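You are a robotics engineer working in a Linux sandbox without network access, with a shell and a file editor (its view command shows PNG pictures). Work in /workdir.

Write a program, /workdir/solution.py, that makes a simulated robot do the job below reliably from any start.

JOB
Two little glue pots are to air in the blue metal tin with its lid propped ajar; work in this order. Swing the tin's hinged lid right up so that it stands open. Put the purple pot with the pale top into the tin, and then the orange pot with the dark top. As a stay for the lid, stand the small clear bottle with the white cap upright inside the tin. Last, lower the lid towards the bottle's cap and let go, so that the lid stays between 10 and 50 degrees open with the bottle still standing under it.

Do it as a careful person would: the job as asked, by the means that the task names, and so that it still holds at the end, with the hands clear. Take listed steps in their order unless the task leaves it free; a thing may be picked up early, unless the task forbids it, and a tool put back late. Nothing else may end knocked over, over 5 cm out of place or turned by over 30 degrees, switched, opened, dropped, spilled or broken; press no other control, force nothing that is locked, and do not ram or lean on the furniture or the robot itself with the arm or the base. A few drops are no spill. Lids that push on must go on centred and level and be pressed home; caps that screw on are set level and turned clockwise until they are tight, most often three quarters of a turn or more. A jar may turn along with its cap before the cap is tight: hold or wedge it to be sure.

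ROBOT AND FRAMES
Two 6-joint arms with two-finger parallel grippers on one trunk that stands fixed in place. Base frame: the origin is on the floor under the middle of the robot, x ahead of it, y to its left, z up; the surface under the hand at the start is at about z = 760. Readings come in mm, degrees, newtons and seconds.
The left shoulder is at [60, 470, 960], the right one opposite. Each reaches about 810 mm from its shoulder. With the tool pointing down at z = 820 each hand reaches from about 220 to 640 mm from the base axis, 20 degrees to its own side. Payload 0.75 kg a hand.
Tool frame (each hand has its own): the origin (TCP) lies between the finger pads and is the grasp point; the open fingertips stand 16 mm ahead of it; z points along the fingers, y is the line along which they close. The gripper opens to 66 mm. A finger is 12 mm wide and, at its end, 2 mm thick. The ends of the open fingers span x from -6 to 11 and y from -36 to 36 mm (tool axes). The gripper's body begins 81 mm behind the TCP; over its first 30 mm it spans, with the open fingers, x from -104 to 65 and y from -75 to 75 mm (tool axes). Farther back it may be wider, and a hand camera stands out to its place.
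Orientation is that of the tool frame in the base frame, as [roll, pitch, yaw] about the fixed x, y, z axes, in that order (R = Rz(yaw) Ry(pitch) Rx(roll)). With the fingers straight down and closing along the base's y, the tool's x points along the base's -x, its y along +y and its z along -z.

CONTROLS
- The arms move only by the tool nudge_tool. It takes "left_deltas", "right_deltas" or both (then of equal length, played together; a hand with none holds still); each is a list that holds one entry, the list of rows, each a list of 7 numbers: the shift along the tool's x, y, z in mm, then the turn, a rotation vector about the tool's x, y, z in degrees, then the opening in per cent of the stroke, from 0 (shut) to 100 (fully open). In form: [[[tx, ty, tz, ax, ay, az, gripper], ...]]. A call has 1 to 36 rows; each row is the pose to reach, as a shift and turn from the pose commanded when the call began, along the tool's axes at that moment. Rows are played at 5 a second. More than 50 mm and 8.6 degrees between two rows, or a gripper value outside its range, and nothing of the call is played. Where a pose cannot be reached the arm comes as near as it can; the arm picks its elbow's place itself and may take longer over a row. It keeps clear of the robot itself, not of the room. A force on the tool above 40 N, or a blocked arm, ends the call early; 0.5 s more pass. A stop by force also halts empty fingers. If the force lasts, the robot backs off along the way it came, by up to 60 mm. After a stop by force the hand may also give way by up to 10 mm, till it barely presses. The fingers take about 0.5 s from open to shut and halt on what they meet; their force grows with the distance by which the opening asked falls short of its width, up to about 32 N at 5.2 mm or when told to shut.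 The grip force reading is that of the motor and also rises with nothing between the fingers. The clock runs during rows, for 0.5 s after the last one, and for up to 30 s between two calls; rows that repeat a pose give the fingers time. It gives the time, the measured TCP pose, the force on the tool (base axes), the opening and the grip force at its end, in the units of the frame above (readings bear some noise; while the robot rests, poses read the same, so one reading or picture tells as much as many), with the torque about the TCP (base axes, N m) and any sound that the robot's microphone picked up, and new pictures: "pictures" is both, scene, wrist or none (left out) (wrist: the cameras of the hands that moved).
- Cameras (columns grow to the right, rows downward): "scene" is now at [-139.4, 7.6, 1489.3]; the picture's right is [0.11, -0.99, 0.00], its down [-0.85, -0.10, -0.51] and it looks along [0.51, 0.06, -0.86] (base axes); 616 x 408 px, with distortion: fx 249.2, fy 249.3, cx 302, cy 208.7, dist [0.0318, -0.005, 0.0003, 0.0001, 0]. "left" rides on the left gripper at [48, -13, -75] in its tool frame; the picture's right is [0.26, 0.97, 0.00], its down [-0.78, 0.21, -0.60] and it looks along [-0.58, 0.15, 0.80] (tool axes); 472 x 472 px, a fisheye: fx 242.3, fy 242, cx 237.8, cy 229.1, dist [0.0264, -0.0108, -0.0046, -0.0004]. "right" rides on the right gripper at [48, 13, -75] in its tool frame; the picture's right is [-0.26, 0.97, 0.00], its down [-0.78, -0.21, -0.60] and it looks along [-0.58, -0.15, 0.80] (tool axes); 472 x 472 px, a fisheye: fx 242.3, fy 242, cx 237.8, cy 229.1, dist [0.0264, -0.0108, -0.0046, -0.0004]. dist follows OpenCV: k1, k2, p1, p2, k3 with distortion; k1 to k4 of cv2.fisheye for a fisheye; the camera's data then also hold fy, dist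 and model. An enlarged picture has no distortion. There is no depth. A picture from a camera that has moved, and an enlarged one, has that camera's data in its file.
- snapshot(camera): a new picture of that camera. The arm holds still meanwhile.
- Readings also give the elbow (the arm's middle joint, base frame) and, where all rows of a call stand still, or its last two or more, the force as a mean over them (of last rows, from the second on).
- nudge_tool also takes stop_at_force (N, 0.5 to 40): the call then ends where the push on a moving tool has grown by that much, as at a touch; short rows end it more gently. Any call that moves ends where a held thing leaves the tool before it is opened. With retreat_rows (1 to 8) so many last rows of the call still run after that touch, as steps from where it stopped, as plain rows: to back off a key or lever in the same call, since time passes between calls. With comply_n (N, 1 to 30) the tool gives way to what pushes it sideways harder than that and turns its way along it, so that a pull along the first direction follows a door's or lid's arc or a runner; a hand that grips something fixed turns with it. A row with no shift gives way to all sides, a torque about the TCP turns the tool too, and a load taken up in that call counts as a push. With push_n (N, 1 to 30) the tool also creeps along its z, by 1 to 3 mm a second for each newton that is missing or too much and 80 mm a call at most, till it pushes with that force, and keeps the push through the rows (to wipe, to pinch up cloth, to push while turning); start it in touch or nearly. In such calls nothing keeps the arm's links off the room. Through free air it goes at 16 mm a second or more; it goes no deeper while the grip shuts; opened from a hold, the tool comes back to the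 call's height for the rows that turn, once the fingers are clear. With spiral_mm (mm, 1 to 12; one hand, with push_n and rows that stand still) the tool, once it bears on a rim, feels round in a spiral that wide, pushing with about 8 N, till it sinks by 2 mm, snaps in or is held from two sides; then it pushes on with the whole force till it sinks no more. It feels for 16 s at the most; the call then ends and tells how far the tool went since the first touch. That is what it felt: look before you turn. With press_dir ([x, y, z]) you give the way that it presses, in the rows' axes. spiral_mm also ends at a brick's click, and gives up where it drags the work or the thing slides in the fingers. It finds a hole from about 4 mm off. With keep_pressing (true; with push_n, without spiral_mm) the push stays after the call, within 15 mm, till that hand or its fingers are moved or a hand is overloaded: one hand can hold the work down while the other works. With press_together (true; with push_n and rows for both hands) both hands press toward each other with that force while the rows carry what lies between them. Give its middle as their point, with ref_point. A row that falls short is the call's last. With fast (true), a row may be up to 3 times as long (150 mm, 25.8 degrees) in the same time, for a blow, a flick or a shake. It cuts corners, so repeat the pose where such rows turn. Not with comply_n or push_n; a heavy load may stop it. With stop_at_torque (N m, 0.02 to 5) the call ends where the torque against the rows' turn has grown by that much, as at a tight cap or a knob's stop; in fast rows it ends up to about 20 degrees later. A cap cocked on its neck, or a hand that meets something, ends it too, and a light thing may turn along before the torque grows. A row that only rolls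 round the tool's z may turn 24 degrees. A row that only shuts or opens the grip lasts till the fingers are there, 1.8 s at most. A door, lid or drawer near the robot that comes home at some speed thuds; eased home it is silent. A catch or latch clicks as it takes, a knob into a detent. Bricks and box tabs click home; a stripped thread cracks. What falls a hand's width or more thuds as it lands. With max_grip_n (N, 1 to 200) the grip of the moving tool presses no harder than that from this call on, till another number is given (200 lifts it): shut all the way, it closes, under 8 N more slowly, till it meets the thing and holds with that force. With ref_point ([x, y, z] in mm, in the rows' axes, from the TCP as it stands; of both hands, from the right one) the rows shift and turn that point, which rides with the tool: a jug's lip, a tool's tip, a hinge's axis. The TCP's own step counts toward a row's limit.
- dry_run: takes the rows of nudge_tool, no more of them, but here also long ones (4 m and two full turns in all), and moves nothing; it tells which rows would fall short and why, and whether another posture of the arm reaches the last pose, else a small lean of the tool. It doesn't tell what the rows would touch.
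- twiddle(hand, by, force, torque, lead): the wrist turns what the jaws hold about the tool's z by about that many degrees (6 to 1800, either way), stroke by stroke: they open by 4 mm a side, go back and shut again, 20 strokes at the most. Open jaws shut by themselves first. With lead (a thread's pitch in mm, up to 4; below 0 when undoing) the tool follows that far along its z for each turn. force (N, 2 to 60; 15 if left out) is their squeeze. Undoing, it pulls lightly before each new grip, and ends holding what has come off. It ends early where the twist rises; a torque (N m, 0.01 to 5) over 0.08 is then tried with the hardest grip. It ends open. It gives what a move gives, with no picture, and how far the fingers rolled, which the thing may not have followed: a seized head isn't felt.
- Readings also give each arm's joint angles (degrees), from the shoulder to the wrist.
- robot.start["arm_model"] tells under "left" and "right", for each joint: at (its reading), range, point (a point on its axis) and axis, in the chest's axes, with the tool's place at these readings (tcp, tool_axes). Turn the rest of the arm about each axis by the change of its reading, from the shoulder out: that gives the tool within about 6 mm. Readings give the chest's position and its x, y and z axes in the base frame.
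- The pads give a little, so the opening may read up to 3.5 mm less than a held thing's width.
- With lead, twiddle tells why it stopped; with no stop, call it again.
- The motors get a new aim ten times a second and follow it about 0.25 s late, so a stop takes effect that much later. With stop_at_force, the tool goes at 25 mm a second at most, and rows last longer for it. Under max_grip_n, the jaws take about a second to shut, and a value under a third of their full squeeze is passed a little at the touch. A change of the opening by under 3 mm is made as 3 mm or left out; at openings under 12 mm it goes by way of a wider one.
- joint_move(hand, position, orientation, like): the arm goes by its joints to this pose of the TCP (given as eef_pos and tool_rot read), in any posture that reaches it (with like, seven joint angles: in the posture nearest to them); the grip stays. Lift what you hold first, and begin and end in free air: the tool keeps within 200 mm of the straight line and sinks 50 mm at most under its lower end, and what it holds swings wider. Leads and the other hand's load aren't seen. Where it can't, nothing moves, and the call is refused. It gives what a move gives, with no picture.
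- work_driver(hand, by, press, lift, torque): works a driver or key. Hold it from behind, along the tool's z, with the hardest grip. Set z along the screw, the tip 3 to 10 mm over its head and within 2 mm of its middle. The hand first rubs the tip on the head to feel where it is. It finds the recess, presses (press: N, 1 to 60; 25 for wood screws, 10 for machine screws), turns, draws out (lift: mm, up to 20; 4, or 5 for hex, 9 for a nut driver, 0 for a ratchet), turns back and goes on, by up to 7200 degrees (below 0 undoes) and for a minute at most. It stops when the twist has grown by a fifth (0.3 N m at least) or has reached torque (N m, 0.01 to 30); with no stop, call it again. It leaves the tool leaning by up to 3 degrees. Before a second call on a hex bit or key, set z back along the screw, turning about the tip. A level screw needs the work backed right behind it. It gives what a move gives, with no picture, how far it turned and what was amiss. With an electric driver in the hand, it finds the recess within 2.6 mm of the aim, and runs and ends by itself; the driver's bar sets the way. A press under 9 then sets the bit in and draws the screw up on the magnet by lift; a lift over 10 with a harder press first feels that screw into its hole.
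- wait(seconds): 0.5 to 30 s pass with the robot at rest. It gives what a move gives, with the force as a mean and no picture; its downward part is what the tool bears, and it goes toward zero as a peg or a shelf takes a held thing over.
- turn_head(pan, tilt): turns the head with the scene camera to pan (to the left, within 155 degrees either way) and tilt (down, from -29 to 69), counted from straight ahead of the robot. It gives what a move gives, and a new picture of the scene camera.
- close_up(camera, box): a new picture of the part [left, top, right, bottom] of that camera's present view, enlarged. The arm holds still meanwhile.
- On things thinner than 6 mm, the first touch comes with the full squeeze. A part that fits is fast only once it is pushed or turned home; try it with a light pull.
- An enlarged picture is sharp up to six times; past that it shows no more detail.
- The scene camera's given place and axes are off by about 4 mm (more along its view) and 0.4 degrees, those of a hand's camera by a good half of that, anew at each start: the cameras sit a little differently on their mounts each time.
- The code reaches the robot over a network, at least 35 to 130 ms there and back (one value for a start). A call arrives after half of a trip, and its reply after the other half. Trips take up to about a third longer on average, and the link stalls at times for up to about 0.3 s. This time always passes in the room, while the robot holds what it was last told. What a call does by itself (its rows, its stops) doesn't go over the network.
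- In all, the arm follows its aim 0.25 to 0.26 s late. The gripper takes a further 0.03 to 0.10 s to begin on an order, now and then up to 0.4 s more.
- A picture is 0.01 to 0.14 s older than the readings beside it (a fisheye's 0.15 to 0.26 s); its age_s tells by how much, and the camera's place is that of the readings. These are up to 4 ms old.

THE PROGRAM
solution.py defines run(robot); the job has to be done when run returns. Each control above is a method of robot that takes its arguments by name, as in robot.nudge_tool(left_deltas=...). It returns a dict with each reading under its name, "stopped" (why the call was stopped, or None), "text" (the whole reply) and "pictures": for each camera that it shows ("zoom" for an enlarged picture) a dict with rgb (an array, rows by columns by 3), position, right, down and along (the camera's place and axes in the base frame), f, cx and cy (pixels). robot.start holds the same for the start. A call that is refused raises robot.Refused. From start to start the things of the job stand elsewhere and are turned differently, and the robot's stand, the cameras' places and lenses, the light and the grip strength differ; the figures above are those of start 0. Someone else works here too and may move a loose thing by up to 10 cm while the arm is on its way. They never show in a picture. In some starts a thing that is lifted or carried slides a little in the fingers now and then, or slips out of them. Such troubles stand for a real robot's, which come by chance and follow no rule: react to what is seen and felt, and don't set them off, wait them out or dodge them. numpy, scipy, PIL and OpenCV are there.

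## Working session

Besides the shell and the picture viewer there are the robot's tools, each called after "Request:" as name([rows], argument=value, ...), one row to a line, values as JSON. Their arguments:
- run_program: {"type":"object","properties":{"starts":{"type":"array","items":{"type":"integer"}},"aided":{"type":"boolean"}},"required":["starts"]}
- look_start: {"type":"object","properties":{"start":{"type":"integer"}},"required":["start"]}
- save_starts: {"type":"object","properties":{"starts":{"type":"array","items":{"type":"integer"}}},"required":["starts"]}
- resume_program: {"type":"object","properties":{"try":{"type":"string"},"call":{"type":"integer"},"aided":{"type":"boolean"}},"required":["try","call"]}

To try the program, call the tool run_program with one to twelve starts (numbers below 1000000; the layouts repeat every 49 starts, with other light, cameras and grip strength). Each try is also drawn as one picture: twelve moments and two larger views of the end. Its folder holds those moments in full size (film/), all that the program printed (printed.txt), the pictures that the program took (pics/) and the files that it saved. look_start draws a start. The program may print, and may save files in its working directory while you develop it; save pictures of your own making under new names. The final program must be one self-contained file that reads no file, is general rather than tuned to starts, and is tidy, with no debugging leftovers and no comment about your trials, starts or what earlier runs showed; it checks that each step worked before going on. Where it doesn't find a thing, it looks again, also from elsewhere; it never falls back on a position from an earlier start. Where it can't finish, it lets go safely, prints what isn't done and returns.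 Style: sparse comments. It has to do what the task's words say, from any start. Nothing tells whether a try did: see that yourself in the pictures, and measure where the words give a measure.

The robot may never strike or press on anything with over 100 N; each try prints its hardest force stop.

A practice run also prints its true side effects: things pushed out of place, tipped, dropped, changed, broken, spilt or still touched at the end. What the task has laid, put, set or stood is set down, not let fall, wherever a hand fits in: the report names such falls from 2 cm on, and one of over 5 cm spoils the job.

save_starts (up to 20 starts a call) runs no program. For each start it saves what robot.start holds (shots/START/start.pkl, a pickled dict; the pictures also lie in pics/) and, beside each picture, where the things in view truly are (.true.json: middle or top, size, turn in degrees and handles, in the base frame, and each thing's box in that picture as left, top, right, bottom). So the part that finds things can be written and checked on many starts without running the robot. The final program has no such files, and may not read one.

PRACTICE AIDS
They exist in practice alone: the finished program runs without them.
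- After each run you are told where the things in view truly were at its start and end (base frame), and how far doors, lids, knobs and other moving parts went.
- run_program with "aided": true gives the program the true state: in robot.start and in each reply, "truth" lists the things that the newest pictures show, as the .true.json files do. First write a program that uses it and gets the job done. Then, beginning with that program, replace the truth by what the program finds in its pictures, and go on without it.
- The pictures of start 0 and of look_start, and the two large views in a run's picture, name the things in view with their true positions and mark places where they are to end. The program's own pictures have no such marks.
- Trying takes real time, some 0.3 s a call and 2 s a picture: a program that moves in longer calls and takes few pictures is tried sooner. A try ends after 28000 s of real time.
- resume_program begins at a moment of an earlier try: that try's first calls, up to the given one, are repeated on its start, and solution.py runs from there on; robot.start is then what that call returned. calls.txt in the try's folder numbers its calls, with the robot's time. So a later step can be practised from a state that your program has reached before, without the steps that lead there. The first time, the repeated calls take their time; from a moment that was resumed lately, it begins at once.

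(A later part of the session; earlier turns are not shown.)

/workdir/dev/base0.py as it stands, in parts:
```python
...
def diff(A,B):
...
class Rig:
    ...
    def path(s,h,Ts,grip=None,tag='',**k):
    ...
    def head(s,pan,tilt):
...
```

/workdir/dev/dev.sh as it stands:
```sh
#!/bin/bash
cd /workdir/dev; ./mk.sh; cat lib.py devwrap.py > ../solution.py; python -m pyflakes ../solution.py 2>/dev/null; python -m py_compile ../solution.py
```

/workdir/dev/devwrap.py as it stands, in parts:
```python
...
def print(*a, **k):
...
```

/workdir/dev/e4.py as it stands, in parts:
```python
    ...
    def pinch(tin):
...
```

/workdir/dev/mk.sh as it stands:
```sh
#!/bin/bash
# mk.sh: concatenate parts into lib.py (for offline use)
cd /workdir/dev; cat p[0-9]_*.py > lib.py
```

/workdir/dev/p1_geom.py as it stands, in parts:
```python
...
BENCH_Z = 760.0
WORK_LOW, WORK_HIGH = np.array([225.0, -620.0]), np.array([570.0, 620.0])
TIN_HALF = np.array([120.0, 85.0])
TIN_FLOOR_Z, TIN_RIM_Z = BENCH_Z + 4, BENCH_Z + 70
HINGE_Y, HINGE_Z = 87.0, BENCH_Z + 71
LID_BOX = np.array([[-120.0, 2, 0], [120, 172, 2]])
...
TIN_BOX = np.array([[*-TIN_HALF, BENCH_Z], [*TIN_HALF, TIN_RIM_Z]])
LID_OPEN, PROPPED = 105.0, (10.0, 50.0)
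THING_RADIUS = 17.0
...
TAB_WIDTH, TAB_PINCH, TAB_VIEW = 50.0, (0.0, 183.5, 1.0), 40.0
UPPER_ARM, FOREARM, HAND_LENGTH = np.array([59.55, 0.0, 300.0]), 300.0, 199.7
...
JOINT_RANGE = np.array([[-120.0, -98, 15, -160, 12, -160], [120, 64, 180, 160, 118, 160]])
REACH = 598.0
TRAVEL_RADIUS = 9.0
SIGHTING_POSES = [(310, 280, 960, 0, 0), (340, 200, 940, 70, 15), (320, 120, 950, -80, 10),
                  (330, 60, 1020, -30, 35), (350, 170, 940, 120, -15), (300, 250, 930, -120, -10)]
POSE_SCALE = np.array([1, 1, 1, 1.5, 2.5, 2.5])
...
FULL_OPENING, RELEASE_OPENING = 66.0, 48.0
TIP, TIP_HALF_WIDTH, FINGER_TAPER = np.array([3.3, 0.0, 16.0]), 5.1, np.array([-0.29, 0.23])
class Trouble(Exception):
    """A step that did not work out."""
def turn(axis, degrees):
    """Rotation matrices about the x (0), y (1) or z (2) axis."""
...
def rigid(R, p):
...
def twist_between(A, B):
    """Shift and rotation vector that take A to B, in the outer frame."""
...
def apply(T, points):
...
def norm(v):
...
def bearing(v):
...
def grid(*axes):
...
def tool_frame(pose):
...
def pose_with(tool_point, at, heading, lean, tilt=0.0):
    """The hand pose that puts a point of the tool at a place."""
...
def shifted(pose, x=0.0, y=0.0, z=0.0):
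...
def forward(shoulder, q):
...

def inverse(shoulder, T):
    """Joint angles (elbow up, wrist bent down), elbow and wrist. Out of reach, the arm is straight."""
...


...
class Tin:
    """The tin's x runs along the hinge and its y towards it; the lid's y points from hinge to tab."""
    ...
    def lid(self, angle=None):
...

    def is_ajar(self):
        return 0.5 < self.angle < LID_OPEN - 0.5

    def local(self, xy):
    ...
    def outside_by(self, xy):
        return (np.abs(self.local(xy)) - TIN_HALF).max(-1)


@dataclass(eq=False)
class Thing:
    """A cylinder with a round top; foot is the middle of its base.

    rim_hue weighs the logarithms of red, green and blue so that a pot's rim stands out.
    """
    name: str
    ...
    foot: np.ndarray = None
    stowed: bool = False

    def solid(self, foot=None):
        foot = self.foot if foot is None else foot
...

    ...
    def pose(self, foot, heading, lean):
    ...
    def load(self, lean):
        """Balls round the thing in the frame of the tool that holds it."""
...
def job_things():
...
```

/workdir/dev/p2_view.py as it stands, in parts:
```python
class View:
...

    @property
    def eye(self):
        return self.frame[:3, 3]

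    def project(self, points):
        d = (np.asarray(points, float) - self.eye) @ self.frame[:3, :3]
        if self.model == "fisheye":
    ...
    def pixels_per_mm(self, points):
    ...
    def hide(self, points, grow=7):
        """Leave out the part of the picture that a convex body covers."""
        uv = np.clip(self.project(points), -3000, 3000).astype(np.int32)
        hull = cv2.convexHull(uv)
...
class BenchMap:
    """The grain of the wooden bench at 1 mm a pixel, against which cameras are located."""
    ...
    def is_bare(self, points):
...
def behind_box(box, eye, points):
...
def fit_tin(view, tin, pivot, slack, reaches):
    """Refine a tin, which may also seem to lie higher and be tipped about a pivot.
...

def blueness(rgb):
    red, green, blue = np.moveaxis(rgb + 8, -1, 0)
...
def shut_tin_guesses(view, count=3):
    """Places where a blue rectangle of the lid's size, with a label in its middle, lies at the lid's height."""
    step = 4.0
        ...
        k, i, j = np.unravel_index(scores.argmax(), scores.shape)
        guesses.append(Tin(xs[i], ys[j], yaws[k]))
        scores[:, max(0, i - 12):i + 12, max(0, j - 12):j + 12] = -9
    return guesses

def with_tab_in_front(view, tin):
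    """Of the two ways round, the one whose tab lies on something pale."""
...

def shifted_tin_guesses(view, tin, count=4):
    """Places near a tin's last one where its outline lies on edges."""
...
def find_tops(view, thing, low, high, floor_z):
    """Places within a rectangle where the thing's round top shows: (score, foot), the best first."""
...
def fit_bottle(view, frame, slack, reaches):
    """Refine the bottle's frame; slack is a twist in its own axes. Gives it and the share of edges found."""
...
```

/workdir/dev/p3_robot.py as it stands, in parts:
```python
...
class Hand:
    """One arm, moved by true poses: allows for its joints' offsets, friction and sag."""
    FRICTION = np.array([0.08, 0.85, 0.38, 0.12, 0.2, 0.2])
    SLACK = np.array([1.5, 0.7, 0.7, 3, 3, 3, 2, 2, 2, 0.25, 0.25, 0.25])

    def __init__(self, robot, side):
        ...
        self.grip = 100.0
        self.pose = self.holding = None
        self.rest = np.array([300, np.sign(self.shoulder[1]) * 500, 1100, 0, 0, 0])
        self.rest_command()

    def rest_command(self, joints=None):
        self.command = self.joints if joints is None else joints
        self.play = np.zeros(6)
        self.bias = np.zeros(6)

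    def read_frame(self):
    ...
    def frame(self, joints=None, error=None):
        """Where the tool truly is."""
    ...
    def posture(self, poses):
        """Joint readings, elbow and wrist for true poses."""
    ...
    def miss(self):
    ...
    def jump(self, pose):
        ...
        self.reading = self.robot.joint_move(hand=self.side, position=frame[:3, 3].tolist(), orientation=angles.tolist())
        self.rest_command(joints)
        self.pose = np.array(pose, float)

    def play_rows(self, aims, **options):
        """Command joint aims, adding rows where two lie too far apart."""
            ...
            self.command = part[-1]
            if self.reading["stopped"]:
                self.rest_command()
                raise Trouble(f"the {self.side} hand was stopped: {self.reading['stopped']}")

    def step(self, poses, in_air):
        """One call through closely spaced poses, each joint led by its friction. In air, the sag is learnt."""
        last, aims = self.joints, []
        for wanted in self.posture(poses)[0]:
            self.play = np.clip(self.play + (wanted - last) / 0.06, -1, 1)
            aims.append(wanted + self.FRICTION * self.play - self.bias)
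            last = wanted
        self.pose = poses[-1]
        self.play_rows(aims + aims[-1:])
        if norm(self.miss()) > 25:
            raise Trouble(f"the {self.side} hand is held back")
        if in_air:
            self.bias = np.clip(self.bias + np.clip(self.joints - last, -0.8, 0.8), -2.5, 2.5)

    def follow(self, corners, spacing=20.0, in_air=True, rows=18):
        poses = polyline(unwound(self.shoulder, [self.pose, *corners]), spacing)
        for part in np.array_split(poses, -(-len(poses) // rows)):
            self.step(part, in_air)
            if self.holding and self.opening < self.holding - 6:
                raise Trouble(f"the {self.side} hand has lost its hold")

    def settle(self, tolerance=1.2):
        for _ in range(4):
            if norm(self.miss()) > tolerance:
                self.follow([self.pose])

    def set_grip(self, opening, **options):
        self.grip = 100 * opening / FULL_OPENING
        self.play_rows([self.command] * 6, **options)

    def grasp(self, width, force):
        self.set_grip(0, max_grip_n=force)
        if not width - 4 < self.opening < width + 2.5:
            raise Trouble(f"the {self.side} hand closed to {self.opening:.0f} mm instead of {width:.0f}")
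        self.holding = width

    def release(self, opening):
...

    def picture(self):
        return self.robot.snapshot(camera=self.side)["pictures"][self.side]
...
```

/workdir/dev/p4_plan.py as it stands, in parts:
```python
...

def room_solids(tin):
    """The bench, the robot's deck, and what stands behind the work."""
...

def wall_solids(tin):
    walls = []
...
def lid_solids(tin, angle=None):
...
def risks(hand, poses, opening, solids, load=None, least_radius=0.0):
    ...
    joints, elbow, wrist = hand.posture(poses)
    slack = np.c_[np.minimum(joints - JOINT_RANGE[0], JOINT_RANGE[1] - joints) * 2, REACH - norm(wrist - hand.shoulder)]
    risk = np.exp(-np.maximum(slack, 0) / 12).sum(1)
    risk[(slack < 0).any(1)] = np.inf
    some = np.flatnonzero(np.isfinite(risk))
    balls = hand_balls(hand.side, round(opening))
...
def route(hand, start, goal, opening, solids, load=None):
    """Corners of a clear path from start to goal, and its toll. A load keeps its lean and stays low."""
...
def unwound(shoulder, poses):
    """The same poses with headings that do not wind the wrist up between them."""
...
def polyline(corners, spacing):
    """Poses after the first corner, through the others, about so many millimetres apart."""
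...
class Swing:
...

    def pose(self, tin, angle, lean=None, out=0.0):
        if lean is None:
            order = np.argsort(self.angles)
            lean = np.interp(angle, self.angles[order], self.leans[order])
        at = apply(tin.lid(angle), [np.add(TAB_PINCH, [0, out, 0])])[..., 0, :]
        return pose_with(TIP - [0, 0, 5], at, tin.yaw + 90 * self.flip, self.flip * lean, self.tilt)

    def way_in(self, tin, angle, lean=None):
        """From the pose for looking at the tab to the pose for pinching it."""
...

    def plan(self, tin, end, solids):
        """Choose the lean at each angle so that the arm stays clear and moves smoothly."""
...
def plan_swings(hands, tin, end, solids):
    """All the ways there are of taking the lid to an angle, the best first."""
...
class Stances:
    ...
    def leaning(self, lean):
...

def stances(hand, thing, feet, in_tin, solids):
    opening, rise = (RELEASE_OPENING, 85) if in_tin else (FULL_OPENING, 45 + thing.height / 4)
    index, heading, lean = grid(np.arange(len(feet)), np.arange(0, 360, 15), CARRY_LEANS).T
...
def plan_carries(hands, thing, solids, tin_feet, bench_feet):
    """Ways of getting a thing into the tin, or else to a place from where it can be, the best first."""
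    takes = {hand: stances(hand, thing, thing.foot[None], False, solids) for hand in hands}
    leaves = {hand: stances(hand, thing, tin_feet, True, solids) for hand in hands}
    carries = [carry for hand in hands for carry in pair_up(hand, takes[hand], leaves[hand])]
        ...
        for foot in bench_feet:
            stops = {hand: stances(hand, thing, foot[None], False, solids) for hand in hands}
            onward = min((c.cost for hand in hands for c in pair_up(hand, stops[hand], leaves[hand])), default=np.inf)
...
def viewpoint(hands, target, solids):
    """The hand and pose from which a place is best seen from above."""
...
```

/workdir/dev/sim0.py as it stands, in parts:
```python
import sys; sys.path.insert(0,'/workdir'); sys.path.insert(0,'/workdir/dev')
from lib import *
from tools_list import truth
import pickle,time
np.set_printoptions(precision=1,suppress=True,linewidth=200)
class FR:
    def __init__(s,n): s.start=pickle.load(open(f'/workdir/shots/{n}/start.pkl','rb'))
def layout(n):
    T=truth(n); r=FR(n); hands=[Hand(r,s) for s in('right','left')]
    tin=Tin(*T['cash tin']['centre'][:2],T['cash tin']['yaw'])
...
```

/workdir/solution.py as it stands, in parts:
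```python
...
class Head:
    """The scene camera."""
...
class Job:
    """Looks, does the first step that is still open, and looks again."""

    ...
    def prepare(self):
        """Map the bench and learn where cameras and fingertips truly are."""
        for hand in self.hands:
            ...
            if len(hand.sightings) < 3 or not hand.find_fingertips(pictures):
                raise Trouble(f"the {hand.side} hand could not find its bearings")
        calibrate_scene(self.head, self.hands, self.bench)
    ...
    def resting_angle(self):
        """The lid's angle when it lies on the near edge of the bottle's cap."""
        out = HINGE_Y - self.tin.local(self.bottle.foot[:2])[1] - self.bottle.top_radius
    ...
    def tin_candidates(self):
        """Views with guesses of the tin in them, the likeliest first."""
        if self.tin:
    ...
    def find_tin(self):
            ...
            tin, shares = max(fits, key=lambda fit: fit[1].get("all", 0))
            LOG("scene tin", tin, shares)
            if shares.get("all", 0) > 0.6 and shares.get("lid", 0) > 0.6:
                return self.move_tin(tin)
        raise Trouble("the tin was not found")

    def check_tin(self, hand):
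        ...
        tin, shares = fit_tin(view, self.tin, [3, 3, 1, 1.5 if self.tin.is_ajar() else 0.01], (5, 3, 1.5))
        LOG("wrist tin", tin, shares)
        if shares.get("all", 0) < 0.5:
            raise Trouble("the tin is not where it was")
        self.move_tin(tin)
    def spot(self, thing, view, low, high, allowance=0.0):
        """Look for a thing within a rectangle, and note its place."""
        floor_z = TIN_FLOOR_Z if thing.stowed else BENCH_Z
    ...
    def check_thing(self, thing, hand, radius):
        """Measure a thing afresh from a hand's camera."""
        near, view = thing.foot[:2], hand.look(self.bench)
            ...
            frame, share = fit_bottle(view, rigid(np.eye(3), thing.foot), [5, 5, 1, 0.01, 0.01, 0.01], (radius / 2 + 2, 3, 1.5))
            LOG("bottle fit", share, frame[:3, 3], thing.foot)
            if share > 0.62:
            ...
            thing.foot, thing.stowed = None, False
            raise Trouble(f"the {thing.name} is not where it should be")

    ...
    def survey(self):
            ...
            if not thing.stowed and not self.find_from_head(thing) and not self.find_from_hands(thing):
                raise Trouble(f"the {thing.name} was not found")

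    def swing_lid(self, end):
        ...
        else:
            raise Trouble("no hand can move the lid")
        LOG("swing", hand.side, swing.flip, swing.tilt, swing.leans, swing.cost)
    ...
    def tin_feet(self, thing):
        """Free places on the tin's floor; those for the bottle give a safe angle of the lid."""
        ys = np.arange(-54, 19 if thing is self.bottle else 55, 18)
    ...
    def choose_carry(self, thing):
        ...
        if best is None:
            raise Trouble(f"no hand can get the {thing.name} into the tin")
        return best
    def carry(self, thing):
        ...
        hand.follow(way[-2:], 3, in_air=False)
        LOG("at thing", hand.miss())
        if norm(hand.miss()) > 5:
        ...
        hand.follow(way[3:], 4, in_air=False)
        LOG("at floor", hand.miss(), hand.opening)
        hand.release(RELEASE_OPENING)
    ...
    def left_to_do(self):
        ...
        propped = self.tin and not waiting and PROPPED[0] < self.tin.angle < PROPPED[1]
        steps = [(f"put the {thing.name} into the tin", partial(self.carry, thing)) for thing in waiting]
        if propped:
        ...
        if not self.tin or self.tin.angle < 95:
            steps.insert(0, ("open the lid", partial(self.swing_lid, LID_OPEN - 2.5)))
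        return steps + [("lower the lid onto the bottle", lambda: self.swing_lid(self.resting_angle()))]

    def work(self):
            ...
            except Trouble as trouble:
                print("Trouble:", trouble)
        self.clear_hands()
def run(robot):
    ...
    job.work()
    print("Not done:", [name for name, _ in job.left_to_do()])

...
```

```bash
cd /workdir/dev; python - <<'EOF'
s=open('p1_geom.py').read()
s=s.replace("REACH = 598.0","REACH, EASY_REACH = 589.0, 560.0")
s=s.replace('''def inverse(shoulder, T):''','''def weight_levers(joints):
    """The lever of the arm's weight about each joint, in metres."""
    q = joints + 0.01 * np.eye(7, 6)
    T, elbow = forward(np.zeros(3), q), turn(1, q[:, 1]) @ UPPER_ARM
    height = 0.26 * elbow[:, 2] + 0.74 * T[:, 2, 3] - 115 * T[:, 2, 2]
    return (height[:6] - height[6]) / np.radians(10)


def inverse(shoulder, T):''')
s=s.replace('''    def is_ajar(self):
        return 0.5 < self.angle < LID_OPEN - 0.5
''','''    def is_ajar(self):
        return 3 < self.angle < LID_OPEN - 2
''')
open('p1_geom.py','w').write(s)

s=open('p2_view.py').read()
s=s.replace("np.clip(self.project(points), -3000, 3000)","np.clip(self.project(points), -20000, 20000)")
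open('p2_view.py','w').write(s)

s=open('p3_robot.py').read()
s=s.replace('''    FRICTION = np.array([0.08, 0.85, 0.38, 0.12, 0.2, 0.2])
''','''    FRICTION = np.array([0.14, 0.48, 0.3, 0.09, 0.22, 0.2])
    LOADED_FRICTION = np.array([0, 1.65, 0.61, 2.5, 1.2, 0])
    SAG = np.array([0, 3.53, 1.77, 13.3, 7.85, 0])
''')
s=s.replace('''        self.pose = self.holding = None
''','''        self.pose = self.held_width = None
''')
s=s.replace('''        self.rest_command()

    def rest_command(self, joints=None):
        self.command = self.joints if joints is None else joints
        self.play = np.zeros(6)
        self.bias = np.zeros(6)
''','''        self.command, self.play = self.joints, np.zeros(6)
''')
s=s.replace('''        self.rest_command(joints)
        self.pose = np.array(pose, float)
''','''        self.command, self.pose = joints, np.array(pose, float)
''')
old=s[s.index("            if self.reading[\"stopped\"]:\n                self.rest_command()"):s.index("    def picture(self):")]
new='''            if self.reading["stopped"]:
                self.command, self.play = self.joints, np.zeros(6)
                return

    def aim(self, joints):
        """The command that brings the joints to these readings."""
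        levers = weight_levers(joints)
        return joints + self.SAG * levers + (self.FRICTION + self.LOADED_FRICTION * np.abs(levers)) * self.play

    def step(self, poses):
        """One call through closely spaced poses. Gives the index of the one it got to."""
        last, aims = self.joints, []
        for wanted in self.posture(poses)[0]:
            self.play = np.clip(self.play + (wanted - last) / 0.06, -1, 1)
            aims.append(self.aim(wanted))
            last = wanted
        self.play_rows(aims + aims[-1:])
        gaps = norm(twist_between(self.frame(), tool_frame(poses)) * [1, 1, 1, 3, 3, 3])
        return gaps.argmin() if self.reading["stopped"] else len(poses) - 1

    def follow(self, corners, spacing=20.0):
        """Move along a path. A stretched arm reads its own friction as a force, so there a stop is tried again."""
        ahead, stops = polyline(unwound(self.shoulder, [self.pose, *corners]), spacing), 0
        while len(ahead):
            reached = self.step(ahead[:24])
            stopped = self.reading["stopped"] or ""
            self.pose, ahead = ahead[reached], ahead[reached + (not stopped):]
            stops += bool(stopped)
            if self.held_width and (self.opening < self.held_width - 6 or "left the tool" in stopped):
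                self.held_width = None
                raise Trouble(f"the {self.side} hand has lost its hold")
            stretched = norm(self.posture(self.pose)[2] - self.shoulder) > EASY_REACH
            if stops > 3 * stretched or norm(self.miss()) > 20:
                raise Trouble(f"the {self.side} hand is held back")

    def arrive(self, corners, tolerance):
        """Move slowly, and make up for a small miss."""
        self.follow(corners, 3)
        for _ in range(2):
            if 0.6 * tolerance < norm(self.miss()) < 2 * tolerance:
                self.follow([self.pose])
        if norm(self.miss()) > tolerance:
            raise Trouble(f"the {self.side} hand did not get to its place")

    def set_grip(self, opening, **options):
        self.grip, self.play = 100 * opening / FULL_OPENING, np.zeros(6)
        self.play_rows([self.aim(self.joints)] * 6, **options)

    def grasp(self, width, force):
        self.set_grip(0, max_grip_n=force)
        if not width - 4 < self.opening < width + 2.5:
            raise Trouble(f"the {self.side} hand closed to {self.opening:.0f} mm instead of {width:.0f}")
        self.held_width = width

    def release(self, opening):
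        self.held_width = None
        self.set_grip(opening)

    def hulls(self):
        """Corners of convex bodies round the upper arm, the forearm and the hand."""
        _, elbow, wrist = inverse(self.shoulder, self.frame())
        cube = grid(*[[-45, 45]] * 3)
        body = np.r_[grid([-115, 75], [-80, 80], [-HAND_LENGTH, -65]), grid([-15, 20], [-40, 40], [TIP[2] + 15])]
        return np.r_[self.shoulder + cube, elbow + cube], np.r_[elbow + cube, wrist + cube], apply(self.frame(), body)

'''
s=s.replace(old,new)
open('p3_robot.py','w').write(s)

s=open('p4_plan.py').read()
s=s.replace('''    slack = np.c_[np.minimum(joints - JOINT_RANGE[0], JOINT_RANGE[1] - joints) * 2, REACH - norm(wrist - hand.shoulder)]
    risk = np.exp(-np.maximum(slack, 0) / 12).sum(1)
    risk[(slack < 0).any(1)] = np.inf
''','''    slack, span = np.minimum(joints - JOINT_RANGE[0], JOINT_RANGE[1] - joints), norm(wrist - hand.shoulder)
    risk = np.exp(-np.maximum(slack, 0) / 6).sum(1) + (np.maximum(span - EASY_REACH, 0) / 12) ** 2
    risk[(slack < 0).any(1) | (span > REACH)] = np.inf
''')
open('p4_plan.py','w').write(s)
EOF
cat > t12.py <<'EOF'
from sim0 import *
for n in range(49):
    hands,tin,P=layout(n); t0=time.time()
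    S=room_solids(tin)+[solid(np.eye(4),[*P[k],760],[*P[k],h],17) for k,h in(('purple',778),('orange',778),('bottle',859))]
    out=plan_swings(hands,tin,104,S)
    def span(o,tin): return norm(o.hand.posture(np.r_[o.pose(tin,o.angles),o.way_in(tin,tin.angle)])[2]-o.hand.shoulder).max()
    if not out: print(n,'NONE'); continue
    if span(out[0],tin)>572 or out[0].tilt: print(n,int(tin.yaw),' | '.join(f'{o.hand.side[0]}{o.flip:+d}/{o.tilt:.0f} c{o.cost:.1f} s{span(o,tin):.0f} L{o.leans[0]:.0f}' for o in out[:3]),flush=True)
EOF
./mk.sh; python t12.py
```

```text
2 0 r+1/-0 c1.3 s574 L68 | r-1/0 c1.6 s573 L52 | r+1/-4 c1.8 s568 L68
4 11 r+1/-0 c1.5 s574 L36 | r-1/0 c1.7 s573 L24 | r+1/-4 c1.8 s568 L32
10 162 r-1/-0 c2.4 s576 L-36 | r+1/0 c2.7 s571 L-36 | l+1/4 c2.8 s579 L12
11 63 r-1/0 c1.2 s575 L-4 | r+1/-0 c1.4 s573 L-4 | r-1/4 c1.4 s567 L0
12 173 l+1/0 c2.2 s580 L12 | r-1/-0 c2.3 s574 L-36 | l+1/4 c2.4 s571 L8
17 56 r+1/-8 c3.8 s579 L12 | r-1/8 c4.0 s579 L8
18 -161 r-1/-4 c3.7 s575 L-32 | r-1/-8 c4.2 s569 L-28 | r+1/8 c5.0 s572 L-24
25 170 r-1/-0 c0.8 s574 L0 | r+1/0 c1.1 s569 L0 | r-1/-4 c1.4 s565 L0
26 -143 l+1/0 c2.0 s584 L20 | l+1/4 c2.6 s584 L20 | l+1/8 c5.3 s557 L52
31 66 r-1/0 c1.4 s573 L-12 | r+1/-0 c1.6 s570 L-12 | r-1/4 c1.6 s572 L-4
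33 103 r+1/-4 c4.0 s585 L-36 | l-1/-4 c4.4 s585 L-36 | l+1/4 c4.6 s583 L-36
35 61 r-1/4 c1.6 s574 L8 | r+1/-4 c1.8 s571 L8 | r-1/0 c2.8 s583 L-4
44 56 r+1/-4 c2.9 s585 L8 | r-1/4 c3.1 s585 L4 | r+1/-8 c3.2 s571 L16
46 97 r-1/0 c2.2 s575 L-32 | r+1/-0 c2.3 s571 L-32 | r-1/4 c2.6 s576 L-28
```

```bash
cd /workdir/dev; cp p5_job.py old_p5_v1.txt; python - <<'EOF'
s=open('p2_view.py').read()
old=s[s.index('def with_tab_in_front'):s.index('def shifted_tin_guesses')]
s=s.replace(old,'')
s=s.replace('''def blueness(rgb):''','''def fit_distant_tin(view, guess):
    """Refine a rough guess. Gives the tin and a score up to 1."""
    middle = np.array([guess.x, guess.y, TIN_RIM_Z])
    tin, rise, shares = fit_tin(view, guess, middle, [20, 20, 10, 10 if guess.angle else 0.01, 5, 0.2, 0.2], (14, 8, 4, 2))
    x, y, _ = [tin.x, tin.y, 0] - rise * (middle - view.eye) / (middle - view.eye)[2]
    angle = tin.angle if tin.is_ajar() else LID_OPEN * (tin.angle > 90)
    return Tin(x, y, tin.yaw, angle), min(shares.get("all", 0), shares.get("tab", 1) + 0.3)


def blueness(rgb):''')
s=s.replace('''        guesses.append(Tin(xs[i], ys[j], yaws[k]))
''','''        guesses.append([Tin(xs[i], ys[j], yaws[k]), Tin(xs[i], ys[j], yaws[k] - 180)])
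''')
s=s.replace('''with a label in its middle, lies at the lid's height."""''','''with a label in its middle, lies; each both ways round."""''')
open('p2_view.py','w').write(s)

s=open('p4_plan.py').read()
old=s[s.index('def room_solids'):s.index('def wall_solids')]
s=s.replace(old,'''def room_solids(middle, back):
    """The bench, the robot's deck, and what stands behind the work, which lies about y = middle up to x = back."""
    far = 3000
    boxes = [((-far, -far, 0), (far, far, BENCH_Z)), ((-far, -far, 0), (150, far, BENCH_Z + 80)),
             ((back, -far, 0), (far, far, BENCH_Z + 40)), ((660, -far, 0), (far, far, BENCH_Z + 130)),
             ((max(back, 545), -far, 0), (far, middle - 290, far)), ((back, middle + 170, 0), (far, far, BENCH_Z + 80))]
    return [solid(np.eye(4), *box) for box in boxes]


''')
s=s.replace('''        return pose_with(TIP - [0, 0, 5], at,''','''        return pose_with(self.pinch(), at,''')
s=s.replace('''    def pose(self, tin, angle, lean=None, out=0.0):
        if lean is None:''','''    def pinch(self):
        """The point of the tool that goes to the tab."""
        return TIP - [0, 0, 5 + abs(self.tilt) / 4]

    def angle(self, tin):
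        """The lid's angle at which the hand now is."""
        point = apply(self.hand.frame(), [self.pinch()])[0]
        return float(bearing(np.array([HINGE_Y - tin.local(point[:2])[1], point[2] - HINGE_Z])))

    def pose(self, tin, angle, lean=None, out=0.0):
        if lean is None:''')
s=s.replace('''        at = apply(tin.lid(angle), [np.add(TAB_PINCH, [0, out, 0])])[..., 0, :]
''','''        at = apply(tin.lid(angle), (TAB_PINCH + np.multiply.outer(out, [0, 1, 0]))[..., None, :])[..., 0, :]
''')
s=s.replace('''    def plan(self, tin, end, solids):''','''    def arc(self, tin, end, rise):
        """From where the hand is to an angle. Near the top it bears inwards: a pull would lift and drag the tin."""
        start = self.angle(tin)
        angles = np.linspace(start, end, int(abs(end - start) / 2) + 2)
        inwards = 2 * np.clip(np.minimum(np.abs(angles - start) / 5, (angles - 30) / 30), 0, 1)
        poses = self.pose(tin, angles, out=-inwards)
        poses[:, 2] += np.linspace(rise, 0, len(poses))
        return poses[1:]

    def plan(self, tin, end, solids):''')
s=s.replace('''    takes = {hand: stances(hand, thing, thing.foot[None], False, solids) for hand in hands}''','''    takes = {hand: stances(hand, thing, thing.foot[None], solids) for hand in hands}''')
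s=s.replace('stances(hand, thing, tin_feet, True, solids)','stances(hand, thing, tin_feet, solids)').replace('stances(hand, thing, foot[None], False, solids)','stances(hand, thing, foot[None], solids)')
s=s.replace('''def stances(hand, thing, feet, in_tin, solids):
''','''def stances(hand, thing, feet, solids):
    in_tin = (feet[:, 2] > BENCH_Z).all()
''')
open('p4_plan.py','w').write(s)

s=open('p1_geom.py').read()
s=s.replace('''    stowed: bool = False

''','''
    @property
    def in_tin(self):
        return self.foot is not None and self.foot[2] > BENCH_Z

''')
open('p1_geom.py','w').write(s)
EOF
cat > p5_job.py <<'EOF'
class Job:
    """Looks, does the first step that is still open, and looks again."""

    def __init__(self, robot):
        self.head = Head(robot)
        self.hands = [Hand(robot, side) for side in ("right", "left")]
        self.things = job_things()
        self.bottle = self.things[-1]
        self.tin = self.bench = self.middle = None
        self.way_out, self.loads = {}, {}

    def prepare(self):
        """Map the bench and learn where cameras and fingertips truly are."""
        for hand in self.hands:
            hand.jump(hand.rest)
        self.head.turn(0, 55)
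        tiles = [self.head.zoom_picture(grid([215, 505], [y - 170, y + 170], [BENCH_Z])) for y in (-440, -145, 145, 440)]
        self.bench = BenchMap([self.head.view(tile) for tile in tiles])
        for hand in self.hands:
            side, pictures = np.sign(hand.shoulder[1]), []
            for x, y, z, swivel, lean in SIGHTING_POSES:
                heading = bearing(np.array([x, side * y]) - hand.shoulder[:2]) - side * swivel
                hand.follow([(x, side * y, z, heading, lean, 0)], 25)
                pictures.append(hand.picture())
                hand.sight(pictures[-1], self.bench)
            hand.follow([hand.rest], 25)
            if len(hand.sightings) < 3 or not hand.find_fingertips(pictures):
                raise Trouble(f"the {hand.side} hand could not find its bearings")
        calibrate_scene(self.head, self.hands, self.bench)
        self.bench = BenchMap([self.head.view(tile) for tile in tiles])

    def surroundings(self, without=None):
        known = [thing for thing in self.things if thing.foot is not None]
        back = max([520] + [thing.foot[0] + THING_RADIUS + 8 for thing in known])
        return room_solids(self.middle, back) + [thing.solid() for thing in known if thing is not without]

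    def solids(self, without=None):
        return wall_solids(self.tin) + lid_solids(self.tin) + self.surroundings(without)

    def travel(self, hand, goal):
        hand.follow(route(hand, hand.pose, goal, FULL_OPENING, self.solids())[0])

    def zoom(self, points):
        view = self.head.zoom(points)
        for hand in self.hands:
            for hull in hand.hulls():
                view.hide(hull)
        return view

    def move_tin(self, tin):
        for thing in self.things:
            if thing.in_tin:
                thing.foot = tin.moved_from(self.tin, thing.foot)
        self.middle = tin.y if self.middle is None else self.middle
        self.tin = tin

    def resting_angle(self):
        """The lid's angle when it lies on the near edge of the bottle's cap."""
        out = HINGE_Y - self.tin.local(self.bottle.foot[:2])[1] - self.bottle.top_radius
        return float(np.degrees(np.arctan2(TIN_FLOOR_Z + self.bottle.height - HINGE_Z, out)))

    def tin_zoom(self, tin, margin):
        corners = [apply(tin.body(), grid(*TIN_BOX.T)), apply(tin.lid(), grid(*LID_BOX.T))]
        return self.zoom(np.concatenate(corners)[:, None] + grid([-margin, margin], [-margin, margin], [0]))

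    def tin_candidates(self):
        """Views with guesses of the tin in them, the likeliest first."""
        if self.tin:
            yield self.tin_zoom(self.tin, 30), [self.tin]
            angles = [0.0, LID_OPEN] + ([self.resting_angle()] if self.bottle.in_tin else [])
            states = [replace(self.tin, angle=angle) for angle in angles]
            view = self.tin_zoom(states[1], 120)
            yield view, states
            yield view, [guess for state in states for guess in shifted_tin_guesses(view, state)]
        for guesses in shut_tin_guesses(self.head.whole()):
            yield self.tin_zoom(guesses[0], 50), guesses
        for hand in self.hands:
            if np.allclose(hand.pose, hand.rest, atol=0.1):
                hand.follow([(340, 0.35 * hand.rest[1], hand.rest[2], 0, 20, 0)])
                view = hand.look(self.bench)
                hand.follow([hand.rest])
                yield view, sum(shut_tin_guesses(view), [])

    def find_tin(self):
        fits = []
        for view, guesses in self.tin_candidates():
            fits += [fit_distant_tin(view, guess) for guess in guesses]
            tin, score = max(fits, key=lambda fit: fit[1])
            LOG("scene tin", tin, score)
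            if score > 0.8:
                break
        if score < 0.68:
            raise Trouble("the tin was not found")
        self.move_tin(tin)

    def check_tin(self, hand, reaches=(5, 3, 1.5)):
        """Measure the tin afresh from a hand's camera. Gives how much higher it lies than the hand reckons."""
        view = hand.look(self.bench)
        slack = [1.2, 1.2, 0.3, 0.4 if self.tin.is_ajar() else 0.01, 0.8, 0.2, 0.2]
        tin, rise, shares = fit_tin(view, self.tin, hand.frame()[:3, 3], slack, reaches)
        LOG("wrist tin", tin, rise, shares)
        if shares.get("all", 0) < 0.5:
            raise Trouble("the tin is not where it was")
        self.move_tin(tin)
        return rise

    def spot(self, thing, view, low, high, allowance=0.0):
        """Look for a thing within a rectangle, and note its place."""
        floor_z = self.tin.floor_z((low + high) / 2)
        for score, foot in find_tops(view, thing, np.maximum(low, WORK_LOW), np.minimum(high, WORK_HIGH), floor_z):
            top = foot + [0, 0, thing.height]
            rivals = [other for other in self.things if other is not thing and other.foot is not None]
            taken = any(norm(np.diff(view.project([top, other.foot + [0, 0, other.height]]), axis=0))
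                        < 10 * view.pixels_per_mm(top) for other in rivals)
            LOG("spot", thing.name, score, foot, taken)
            if score > thing.least_score - allowance and not taken:
                thing.foot = np.r_[foot[:2], self.tin.floor_z(foot[:2])]
                return True
        return False

    def check_thing(self, thing, hand, radius):
        """Measure a thing afresh from a hand's camera."""
        near, view = thing.foot[:2], hand.look(self.bench)
        if thing is self.bottle:
            frame, share = fit_bottle(view, rigid(np.eye(3), thing.foot), [5, 5, 1, 0.01, 0.01, 0.01], (radius / 2 + 2, 3, 1.5))
            LOG("bottle fit", share, frame[:3, 3], thing.foot)
            if share > 0.62:
                thing.foot = np.r_[frame[:2, 3], thing.foot[2]]
                return
        if not self.spot(thing, view, near - radius, near + radius, 0.2):
            thing.foot = None
            raise Trouble(f"the {thing.name} is not where it should be")

    def find_from_head(self, thing):
        places = [] if thing.foot is None else [thing.foot[:2]]
        places += [np.array([400, self.middle + dy]) for dy in sorted((-330, -110, 110, 330), reverse=thing is self.bottle)]
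        for place in places:
            low, high = place - [175, 130], place + [175, 130]
            view = self.zoom(grid(*zip(low - 20, high + 20), [BENCH_Z + thing.height]))
            if self.spot(thing, view, low, high) or (thing.foot is not None and self.hidden(thing, view.eye)):
                return True
        return False

    def hidden(self, thing, eye):
        top = thing.hull()[12:]
        return any(behind_box(box, *(apply(np.linalg.inv(frame), p) for p in ([eye], top))).any()
                   for frame, box in ((self.tin.body(), TIN_BOX), (self.tin.lid(), LID_BOX)))

    def find_from_hands(self, thing):
        """Look into and behind the tin, and then along the bench."""
        thing.foot = None
        for dx, dy in (0, 0), (40, -190), (40, 190), (-170, 0), (0, -350), (0, 350):
            target = np.array([self.tin.x + dx, self.tin.y + dy, BENCH_Z])
            hand, pose = viewpoint(self.hands, target, self.solids())
            if hand and thing.foot is None:
                self.travel(hand, pose)
                self.spot(thing, hand.look(self.bench), target[:2] - 160, target[:2] + 160)
                self.travel(hand, hand.rest)

    def survey(self):
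        self.find_tin()
        if self.tin.angle < PROPPED[0] and self.bottle.in_tin:
            self.bottle.foot = None
        for thing in self.things:
            if not thing.in_tin and not self.find_from_head(thing):
                self.find_from_hands(thing)

    def choose_swing(self, end):
        for swing in plan_swings(self.hands, self.tin, end, self.surroundings())[:6]:
            with suppress(Trouble):
                goal = swing.way_in(self.tin, self.tin.angle)[0]
                return swing, route(swing.hand, swing.hand.pose, goal, FULL_OPENING, self.solids())[0]
        raise Trouble("no hand can move the lid")

    def swing_lid(self, end):
        swing, path = self.choose_swing(end)
        hand, start = swing.hand, self.tin.angle
        LOG("swing", hand.side, swing.flip, swing.tilt, swing.leans[::3], swing.cost)
        hand.follow(path)
        rise = self.check_tin(hand)
        way = shifted(swing.way_in(self.tin, self.tin.angle), z=rise)
        self.way_out[hand] = way[::-1]
        hand.follow(way[:3], 8)
        rise = (rise + self.check_tin(hand, (3, 1.5))) / 2
        hand.arrive(shifted(swing.way_in(self.tin, self.tin.angle), z=rise)[2:], 3)
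        LOG("at tab", hand.miss())
        hand.grasp(TAB_WIDTH, 15)
        try:
            hand.follow(swing.arc(self.tin, end, rise), 7)
            LOG("lid", end, hand.miss(), hand.opening)
        except Trouble:
            if hand.held_width:
                hand.follow(swing.arc(self.tin, start, 0), 7)
            raise
        finally:
            angle = swing.angle(self.tin)
            self.way_out[hand] = swing.way_in(self.tin, angle)[::-1]
            lies = self.resting_angle() if self.bottle.in_tin else 0.0
            self.tin = replace(self.tin, angle=LID_OPEN if angle > 90 else lies)

    def tin_feet(self, thing):
        """Free places on the tin's floor; those for the bottle give a safe angle of the lid."""
        ys = np.arange(-54, 19 if thing is self.bottle else 55, 18)
        return self.free(thing, apply(self.tin.body(), grid(np.arange(-90, 91, 22.5), ys, [TIN_FLOOR_Z])))

    def bench_feet(self, thing):
        feet = grid(np.arange(275, 480, 40), self.middle + np.arange(-300, 301, 40), [BENCH_Z])
        return self.free(thing, feet[(self.tin.outside_by(feet[:, :2]) > 45) & self.bench.is_bare(feet)])

    def free(self, thing, feet):
        others = [other.foot for other in self.things if other is not thing and other.foot is not None]
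        return feet[np.all([norm(feet - foot) > 48 for foot in others + [np.zeros(3)]], 0)]

    def choose_carry(self, thing):
        solids, feet = self.solids(thing), self.tin_feet(thing)
        if thing is not self.bottle and self.bottle.foot is not None:
            later = plan_carries(self.hands, self.bottle, self.solids(self.bottle), self.tin_feet(self.bottle), [])
            kept = later[0].leave.feet if later else apply(self.tin.body(), [(0, -18, TIN_FLOOR_Z)])
            feet = feet[norm(feet - kept) > 48]
        best, least = None, np.inf
        for carry in plan_carries(self.hands, thing, solids, feet, self.bench_feet(thing))[:6]:
            if carry.cost + 1 < least:
                with suppress(Trouble):
                    hand, over_take = carry.hand, carry.take.ways[0]
                    there, _ = route(hand, hand.pose, over_take, FULL_OPENING, self.solids())
                    onward, toll = route(hand, over_take, carry.leave.ways[0], 2 * THING_RADIUS, solids, thing.load(over_take[4]))
                    if carry.cost + toll / 300 < least:
                        best, least = (carry, there, onward), carry.cost + toll / 300
        if best is None:
            raise Trouble(f"no hand can get the {thing.name} into the tin")
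        return best

    def carry(self, thing):
        if thing.foot is None:
            raise Trouble(f"the {thing.name} was not found")
        carry, there, onward = self.choose_carry(thing)
        LOG("carry", thing.name, carry.hand.side, carry.cost, carry.take.ways[-1], carry.leave.ways[-1], len(onward), onward[:, 2].max())
        carry.hand.follow(there)
        self.pick_up(carry.hand, thing, carry.take)
        self.set_down(carry.hand, onward, carry.leave)

    def pick_up(self, hand, thing, take):
        self.check_thing(thing, hand, 12)
        way = shifted(take.ways, *(thing.foot - take.feet))
        self.way_out[hand] = way[::-1]
        if thing.in_tin:
            hand.release(RELEASE_OPENING)
        hand.follow(way[:-1], 10)
        self.check_thing(thing, hand, 6)
        way = shifted(take.ways, *(thing.foot - take.feet))
        hand.arrive(way[-2:], 3.5)
        LOG("at thing", hand.miss())
        hand.grasp(2 * THING_RADIUS, thing.grip_force)
        LOG("width", hand.opening)
        self.loads[hand], thing.foot = thing, None
        hand.follow(way[-2::-1], 8)
        del self.way_out[hand]

    def set_down(self, hand, path, leave):
        thing, foot = self.loads[hand], leave.feet
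        hand.follow(path, 15)
        if foot[2] > BENCH_Z:
            before = self.tin
            self.check_tin(hand)
            foot = self.tin.moved_from(before, foot)
        way = shifted(leave.ways, *(foot - leave.feet))
        self.way_out[hand] = way[::-1]
        hand.follow(way[:-1], 10)
        hand.follow([shifted(way[-1], z=-1)], 3)
        LOG("at floor", hand.miss(), hand.opening)
        hand.release(RELEASE_OPENING)
        thing.foot = foot
        self.back_out(hand)
        self.check_thing(thing, hand, 15)

    def put_aside(self, hand):
        """Set down on the bench what a hand still holds."""
        with suppress(Trouble):
            self.find_tin()
        thing, lean = self.loads[hand], hand.pose[4]
        leaves = stances(hand, thing, self.bench_feet(thing), self.solids()).leaning(lean)
        for k in np.argsort(leaves.costs + norm((leaves.ways[:, 0] - hand.pose) * POSE_SCALE) / 100)[:1]:
            path, _ = route(hand, hand.pose, leaves[k].ways[0], 2 * THING_RADIUS, self.solids(), thing.load(lean))
            self.set_down(hand, path, leaves[k])

    def back_out(self, hand):
        """Leave the way the hand came in. It lets go of the lid, but not of a thing."""
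        if not (hand.held_width and hand in self.loads):
            self.loads.pop(hand, None)
            if hand.grip < 50:
                hand.release(FULL_OPENING if hand.opening > 42 else RELEASE_OPENING)
        way = self.way_out.pop(hand, [])
        if len(way):
            hand.follow(way[norm(way[:, :3] - hand.frame()[:3, 3]).argmin():], 8)
        if hand.grip < 100 and hand not in self.loads:
            hand.release(FULL_OPENING)

    def clear_hands(self):
        for hand in self.hands:
            self.back_out(hand)
            if hand in self.loads:
                self.put_aside(hand)
            if not np.allclose(hand.pose, hand.rest, atol=0.1):
                self.travel(hand, hand.rest)

    def left_to_do(self):
        waiting = [thing for thing in self.things if not thing.in_tin]
        if not waiting and PROPPED[0] < self.tin.angle < PROPPED[1]:
            return []
        steps = [(f"put the {thing.name} into the tin", partial(self.carry, thing)) for thing in waiting]
        if not self.tin or self.tin.angle < 95:
            steps.insert(0, ("open the lid", partial(self.swing_lid, LID_OPEN - 1)))
        return steps + [("lower the lid onto the bottle", lambda: self.swing_lid(self.resting_angle() + 0.8))]

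    def work(self):
        self.prepare()
        for _ in range(14):
            try:
                self.clear_hands()
                self.survey()
                steps = self.left_to_do()
                if not steps:
                    return
                LOG("NEXT", steps[0][0])
                steps[0][1]()
            except Trouble as trouble:
                print("Trouble:", trouble)
        self.clear_hands()


def run(robot):
    job = Job(robot)
    job.work()
    print("Not done:", [name for name, _ in job.left_to_do()])
EOF
python - <<'EOF'
s=open('/workdir/dev/p1_geom.py').read()
s=s.replace('''        return (np.abs(self.local(xy)) - TIN_HALF).max(-1)
''','''        return (np.abs(self.local(xy)) - TIN_HALF).max(-1)

    def floor_z(self, xy):
        return TIN_FLOOR_Z if self.outside_by(xy) < 0 else BENCH_Z

    def moved_from(self, before, point):
        """Where a point of the tin has gone since it stood as before."""
        return apply(self.body() @ np.linalg.inv(before.body()), [point])[0]
''')
open('/workdir/dev/p1_geom.py','w').write(s)
EOF
cat > e6.py <<'EOF'

def _real_run(robot):
    job = Job(robot); job.prepare(); job.survey()
    swing, path = job.choose_swing(104); hand = swing.hand
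    print(hand.side, swing.flip, swing.tilt, swing.leans[0])
    hand.follow(path); rise = job.check_tin(hand)
    lean = 0.0
    way = shifted(swing.way_in(job.tin, 0, lean), z=rise)
    hand.follow(way[:3], 8); rise = job.check_tin(hand)
    def probe(out, deep):
        hand.follow([shifted(swing.pose(job.tin, 0, lean, out=12), z=rise - deep)], 4)
        r = job.check_tin(hand, (3, 1.5))
        hand.follow([shifted(swing.pose(job.tin, 0, lean, out=out), z=rise - deep)], 3)
        hand.set_grip(0, max_grip_n=15)
        tip = apply(np.linalg.inv(job.tin.lid()) @ hand.frame(), [TIP])[0] - [0, 0, rise]
        print(f'tip y {tip[1]:.1f} z {tip[2]:.1f} x {tip[0]:.1f} -> {hand.opening:.1f}')
        hand.release(FULL_OPENING)
    for deep in (-7, -6, -5, -4, -3, -2, 0, 2, 4, 6, 8, 11): probe(0, deep)
    for out in (2, 4, 5, 6, 7, 8, 10): probe(out, 0)
EOF
./dev.sh; cat e6.py >> ../solution.py
```

```text
(no output)
```

Request:
run_program(starts=[6,38], aided=true)

```text
start 6: the program ran to its end; ended at 235 s after 144 calls; force stops 0; side effects: none; picture: runs/015_start6/film.png
truly, at the start (base frame, mm): cash tin lid middle [425.0, -164.0, 832.0], turned to -0.0 degrees (shut 0.0, open 105.0); uv glue pot middle [323.0, -438.0, 769.0], turned -146.0 degrees; cash tin middle [424.0, -164.0, 795.0], turned 81.0 degrees; frame glue pot middle [364.0, -375.0, 769.0], turned -27.0 degrees; alcohol bottle middle [394.0, 43.0, 808.0], turned 139.0 degrees; uv curing lamp plug middle [565.0, 420.0, 802.0], turned 90.0 degrees; opening pick middle [402.0, 550.0, 760.0], turned 90.0 degrees; nylon spudger middle [330.0, 550.0, 762.0], turned 90.0 degrees; ultrasonic bath plug middle [565.0, 610.0, 802.0], turned 90.0 degrees; opening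 pick middle [402.0, 610.0, 760.0], turned 90.0 degrees; wireless charging pad plug middle [565.0, 270.0, 802.0], turned 90.0 degrees; steel screw dish middle [550.0, -500.0, 767.0], turned 90.0 degrees; uv curing lamp cord middle [637.0, 384.0, 778.0]; ultrasonic bath cord middle [649.0, 571.0, 777.0]
truly, at the end (base frame, mm): cash tin lid middle [423.0, -168.0, 832.0], turned to -0.0 degrees (shut 0.0, open 105.0); uv glue pot middle [323.0, -438.0, 769.0], turned -146.0 degrees; cash tin middle [422.0, -168.0, 795.0], turned 79.0 degrees; frame glue pot middle [364.0, -375.0, 769.0], turned -27.0 degrees; alcohol bottle middle [394.0, 43.0, 808.0], turned 139.0 degrees; bubble wrap middle [718.0, -134.0, 761.0], its own corners [[767.0, -186.0, 761.0], [773.0, -90.0, 761.0], [669.0, -82.0, 761.0], [663.0, -178.0, 761.0]], 100% lying open; tape roll middle [734.0, -130.0, 770.0], turned 20.0 degrees; white phone display middle [708.0, -353.0, 796.0], turned 90.0 degrees; blower bulb middle [774.0, -238.0, 798.0], slid to -0.0 (shut 0.0, open 14.0); lid middle [394.0, 43.0, 852.0], turned 139.0 degrees; rubber air blower middle [789.0, -215.0, 778.0], turned 56.0 degrees; parts box lid middle [693.0, -399.0, 793.0], turned to -0.0 degrees (shut 0.0, open 150.0); parts box middle [695.0, -399.0, 772.0], turned 91.0 degrees; screen heating plate cord middle [632.0, 91.0, 780.0]; screen heating plate plug middle [565.0, 120.0, 802.0], turned 90.0 degrees; steel screw dish middle [550.0, -500.0, 767.0], turned 90.0 degrees
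truly, parts that move: cash tin lid turns from 0 (shut) to 105 (open) degrees: -0 at the start, -0 to 0.3 on the way, -0 at the end; parts box lid turns from 0 (shut) to 150 (open) degrees: -0 at the start, -0 to -0 on the way, -0 at the end; purple tweezers leg turns from 0 (shut) to 1 (open) degrees: -0 at the start, -0 to -0 on the way, -0 at the end; blower bulb slides from 0 (shut) to 14 (open) mm: -0 at the start, -0 to -0 on the way, -0 at the end; steel tweezers leg turns from 0 (shut) to 1 (open) degrees: -0 at the start, -0 to -0 on the way, -0 at the end
right 1 -0.0 4.0
tip y 183.6 z 3.1 x 0.3 -> 34.1
tip y 184.2 z 3.1 x -0.4 -> 34.1
tip y 185.2 z 1.3 x 0.3 -> 49.9
tip y 183.4 z 1.1 x 0.4 -> 49.6
tip y 182.9 z -1.4 x 0.7 -> 49.9
tip y 184.0 z -1.4 x 0.2 -> 49.9
tip y 184.1 z -4.4 x 0.1 -> 49.6
tip y 184.2 z -5.7 x 0.1 -> 49.9
tip y 184.3 z -7.8 x 0.4 -> 49.9
tip y 184.7 z -10.9 x 0.5 -> 48.0
tip y 184.4 z -11.4 x 1.4 -> 47.7
tip y 185.4 z -14.9 x 1.7 -> 46.8
tip y 185.9 z -4.8 x 1.2 -> 49.9
tip y 188.4 z -5.2 x 0.6 -> 49.9
tip y 188.9 z -3.7 x 0.3 -> 49.9
tip y 189.1 z -4.0 x 0.8 -> 49.9
tip y 190.6 z -3.8 x 0.6 -> 49.9
tip y 190.9 z -4.0 x 0.9 -> 49.9
tip y 194.5 z -4.4 x 0.4 -> 34.1

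start 38: the program ran to its end; ended at 246 s after 144 calls; force stops 0; side effects: none; picture: runs/015_start38/film.png
truly, at the start (base frame, mm): cash tin lid middle [416.0, -128.0, 832.0], turned to -0.0 degrees (shut 0.0, open 105.0); uv glue pot middle [334.0, -318.0, 769.0], turned -1.0 degrees; cash tin middle [415.0, -127.0, 795.0], turned 57.0 degrees; frame glue pot middle [369.0, -415.0, 769.0], turned -155.0 degrees; alcohol bottle middle [389.0, 90.0, 808.0], turned 70.0 degrees; nylon spudger middle [330.0, 600.0, 762.0], turned 90.0 degrees; opening pick middle [402.0, 600.0, 760.0], turned 90.0 degrees; uv curing lamp plug middle [565.0, 470.0, 802.0], turned 90.0 degrees
truly, at the end (base frame, mm): cash tin lid middle [421.0, -122.0, 832.0], turned to -0.0 degrees (shut 0.0, open 105.0); uv glue pot middle [334.0, -318.0, 769.0], turned -1.0 degrees; cash tin middle [420.0, -122.0, 795.0], turned 60.0 degrees; frame glue pot middle [369.0, -415.0, 769.0], turned -155.0 degrees; alcohol bottle middle [389.0, 90.0, 808.0], turned 70.0 degrees; bubble wrap middle [718.0, -84.0, 761.0], its own corners [[767.0, -136.0, 761.0], [773.0, -40.0, 761.0], [669.0, -32.0, 761.0], [663.0, -128.0, 761.0]], 100% lying open; white phone display middle [708.0, -303.0, 796.0], turned 90.0 degrees; tape roll middle [734.0, -80.0, 770.0], turned 20.0 degrees; purple tweezers leg middle [751.0, -137.0, 766.0], turned to -0.0 degrees (shut 0.0, open 1.0); parts box lid middle [693.0, -349.0, 793.0], turned to -0.0 degrees (shut 0.0, open 150.0); blower bulb middle [774.0, -188.0, 798.0], slid to -0.0 (shut 0.0, open 14.0); parts box middle [695.0, -349.0, 772.0], turned 91.0 degrees; purple tweezers middle [747.0, -137.0, 766.0], turned -141.0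 degrees; rubber air blower middle [789.0, -165.0, 778.0], turned 56.0 degrees; lid middle [389.0, 90.0, 852.0], turned 70.0 degrees; steel screw dish middle [550.0, -450.0, 767.0], turned 90.0 degrees
truly, parts that move: cash tin lid turns from 0 (shut) to 105 (open) degrees: -0 at the start, -0 to 0.7 on the way, -0 at the end; parts box lid turns from 0 (shut) to 150 (open) degrees: -0 at the start, -0 to -0 on the way, -0 at the end; blower bulb slides from 0 (shut) to 14 (open) mm: -0 at the start, -0 to -0 on the way, -0 at the end; purple tweezers leg turns from 0 (shut) to 1 (open) degrees: -0 at the start, -0 to -0 on the way, -0 at the end
right 1 -0.0 16.0
tip y 184.1 z 2.6 x -0.1 -> 49.8
tip y 182.5 z 4.9 x -0.6 -> 26.7
tip y 183.5 z 3.8 x -1.5 -> 26.1
tip y 184.9 z 13.6 x -5.0 -> 21.4
tip y 187.0 z 15.1 x -5.9 -> 24.4
tip y 185.9 z 14.0 x -6.6 -> 16.1
tip y 185.5 z 7.9 x -4.1 -> 21.4
tip y 188.2 z 11.8 x -5.4 -> 25.9
tip y 184.4 z 7.8 x -3.4 -> 26.6
tip y 185.5 z 2.0 x -3.2 -> 49.8
tip y 185.5 z 1.7 x -4.0 -> 49.8
tip y 185.4 z -2.4 x -5.0 -> 49.8
tip y 185.3 z 10.9 x -4.0 -> 21.1
tip y 189.2 z 11.2 x -4.9 -> 26.2
tip y 189.3 z 13.5 x -2.9 -> 25.0
tip y 193.5 z 12.6 x -2.4 -> 26.2
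tip y 194.9 z 9.5 x -4.4 -> 26.7
tip y 195.2 z 8.3 x -5.9 -> 27.4
tip y 196.6 z 6.1 x -2.4 -> 26.3
```

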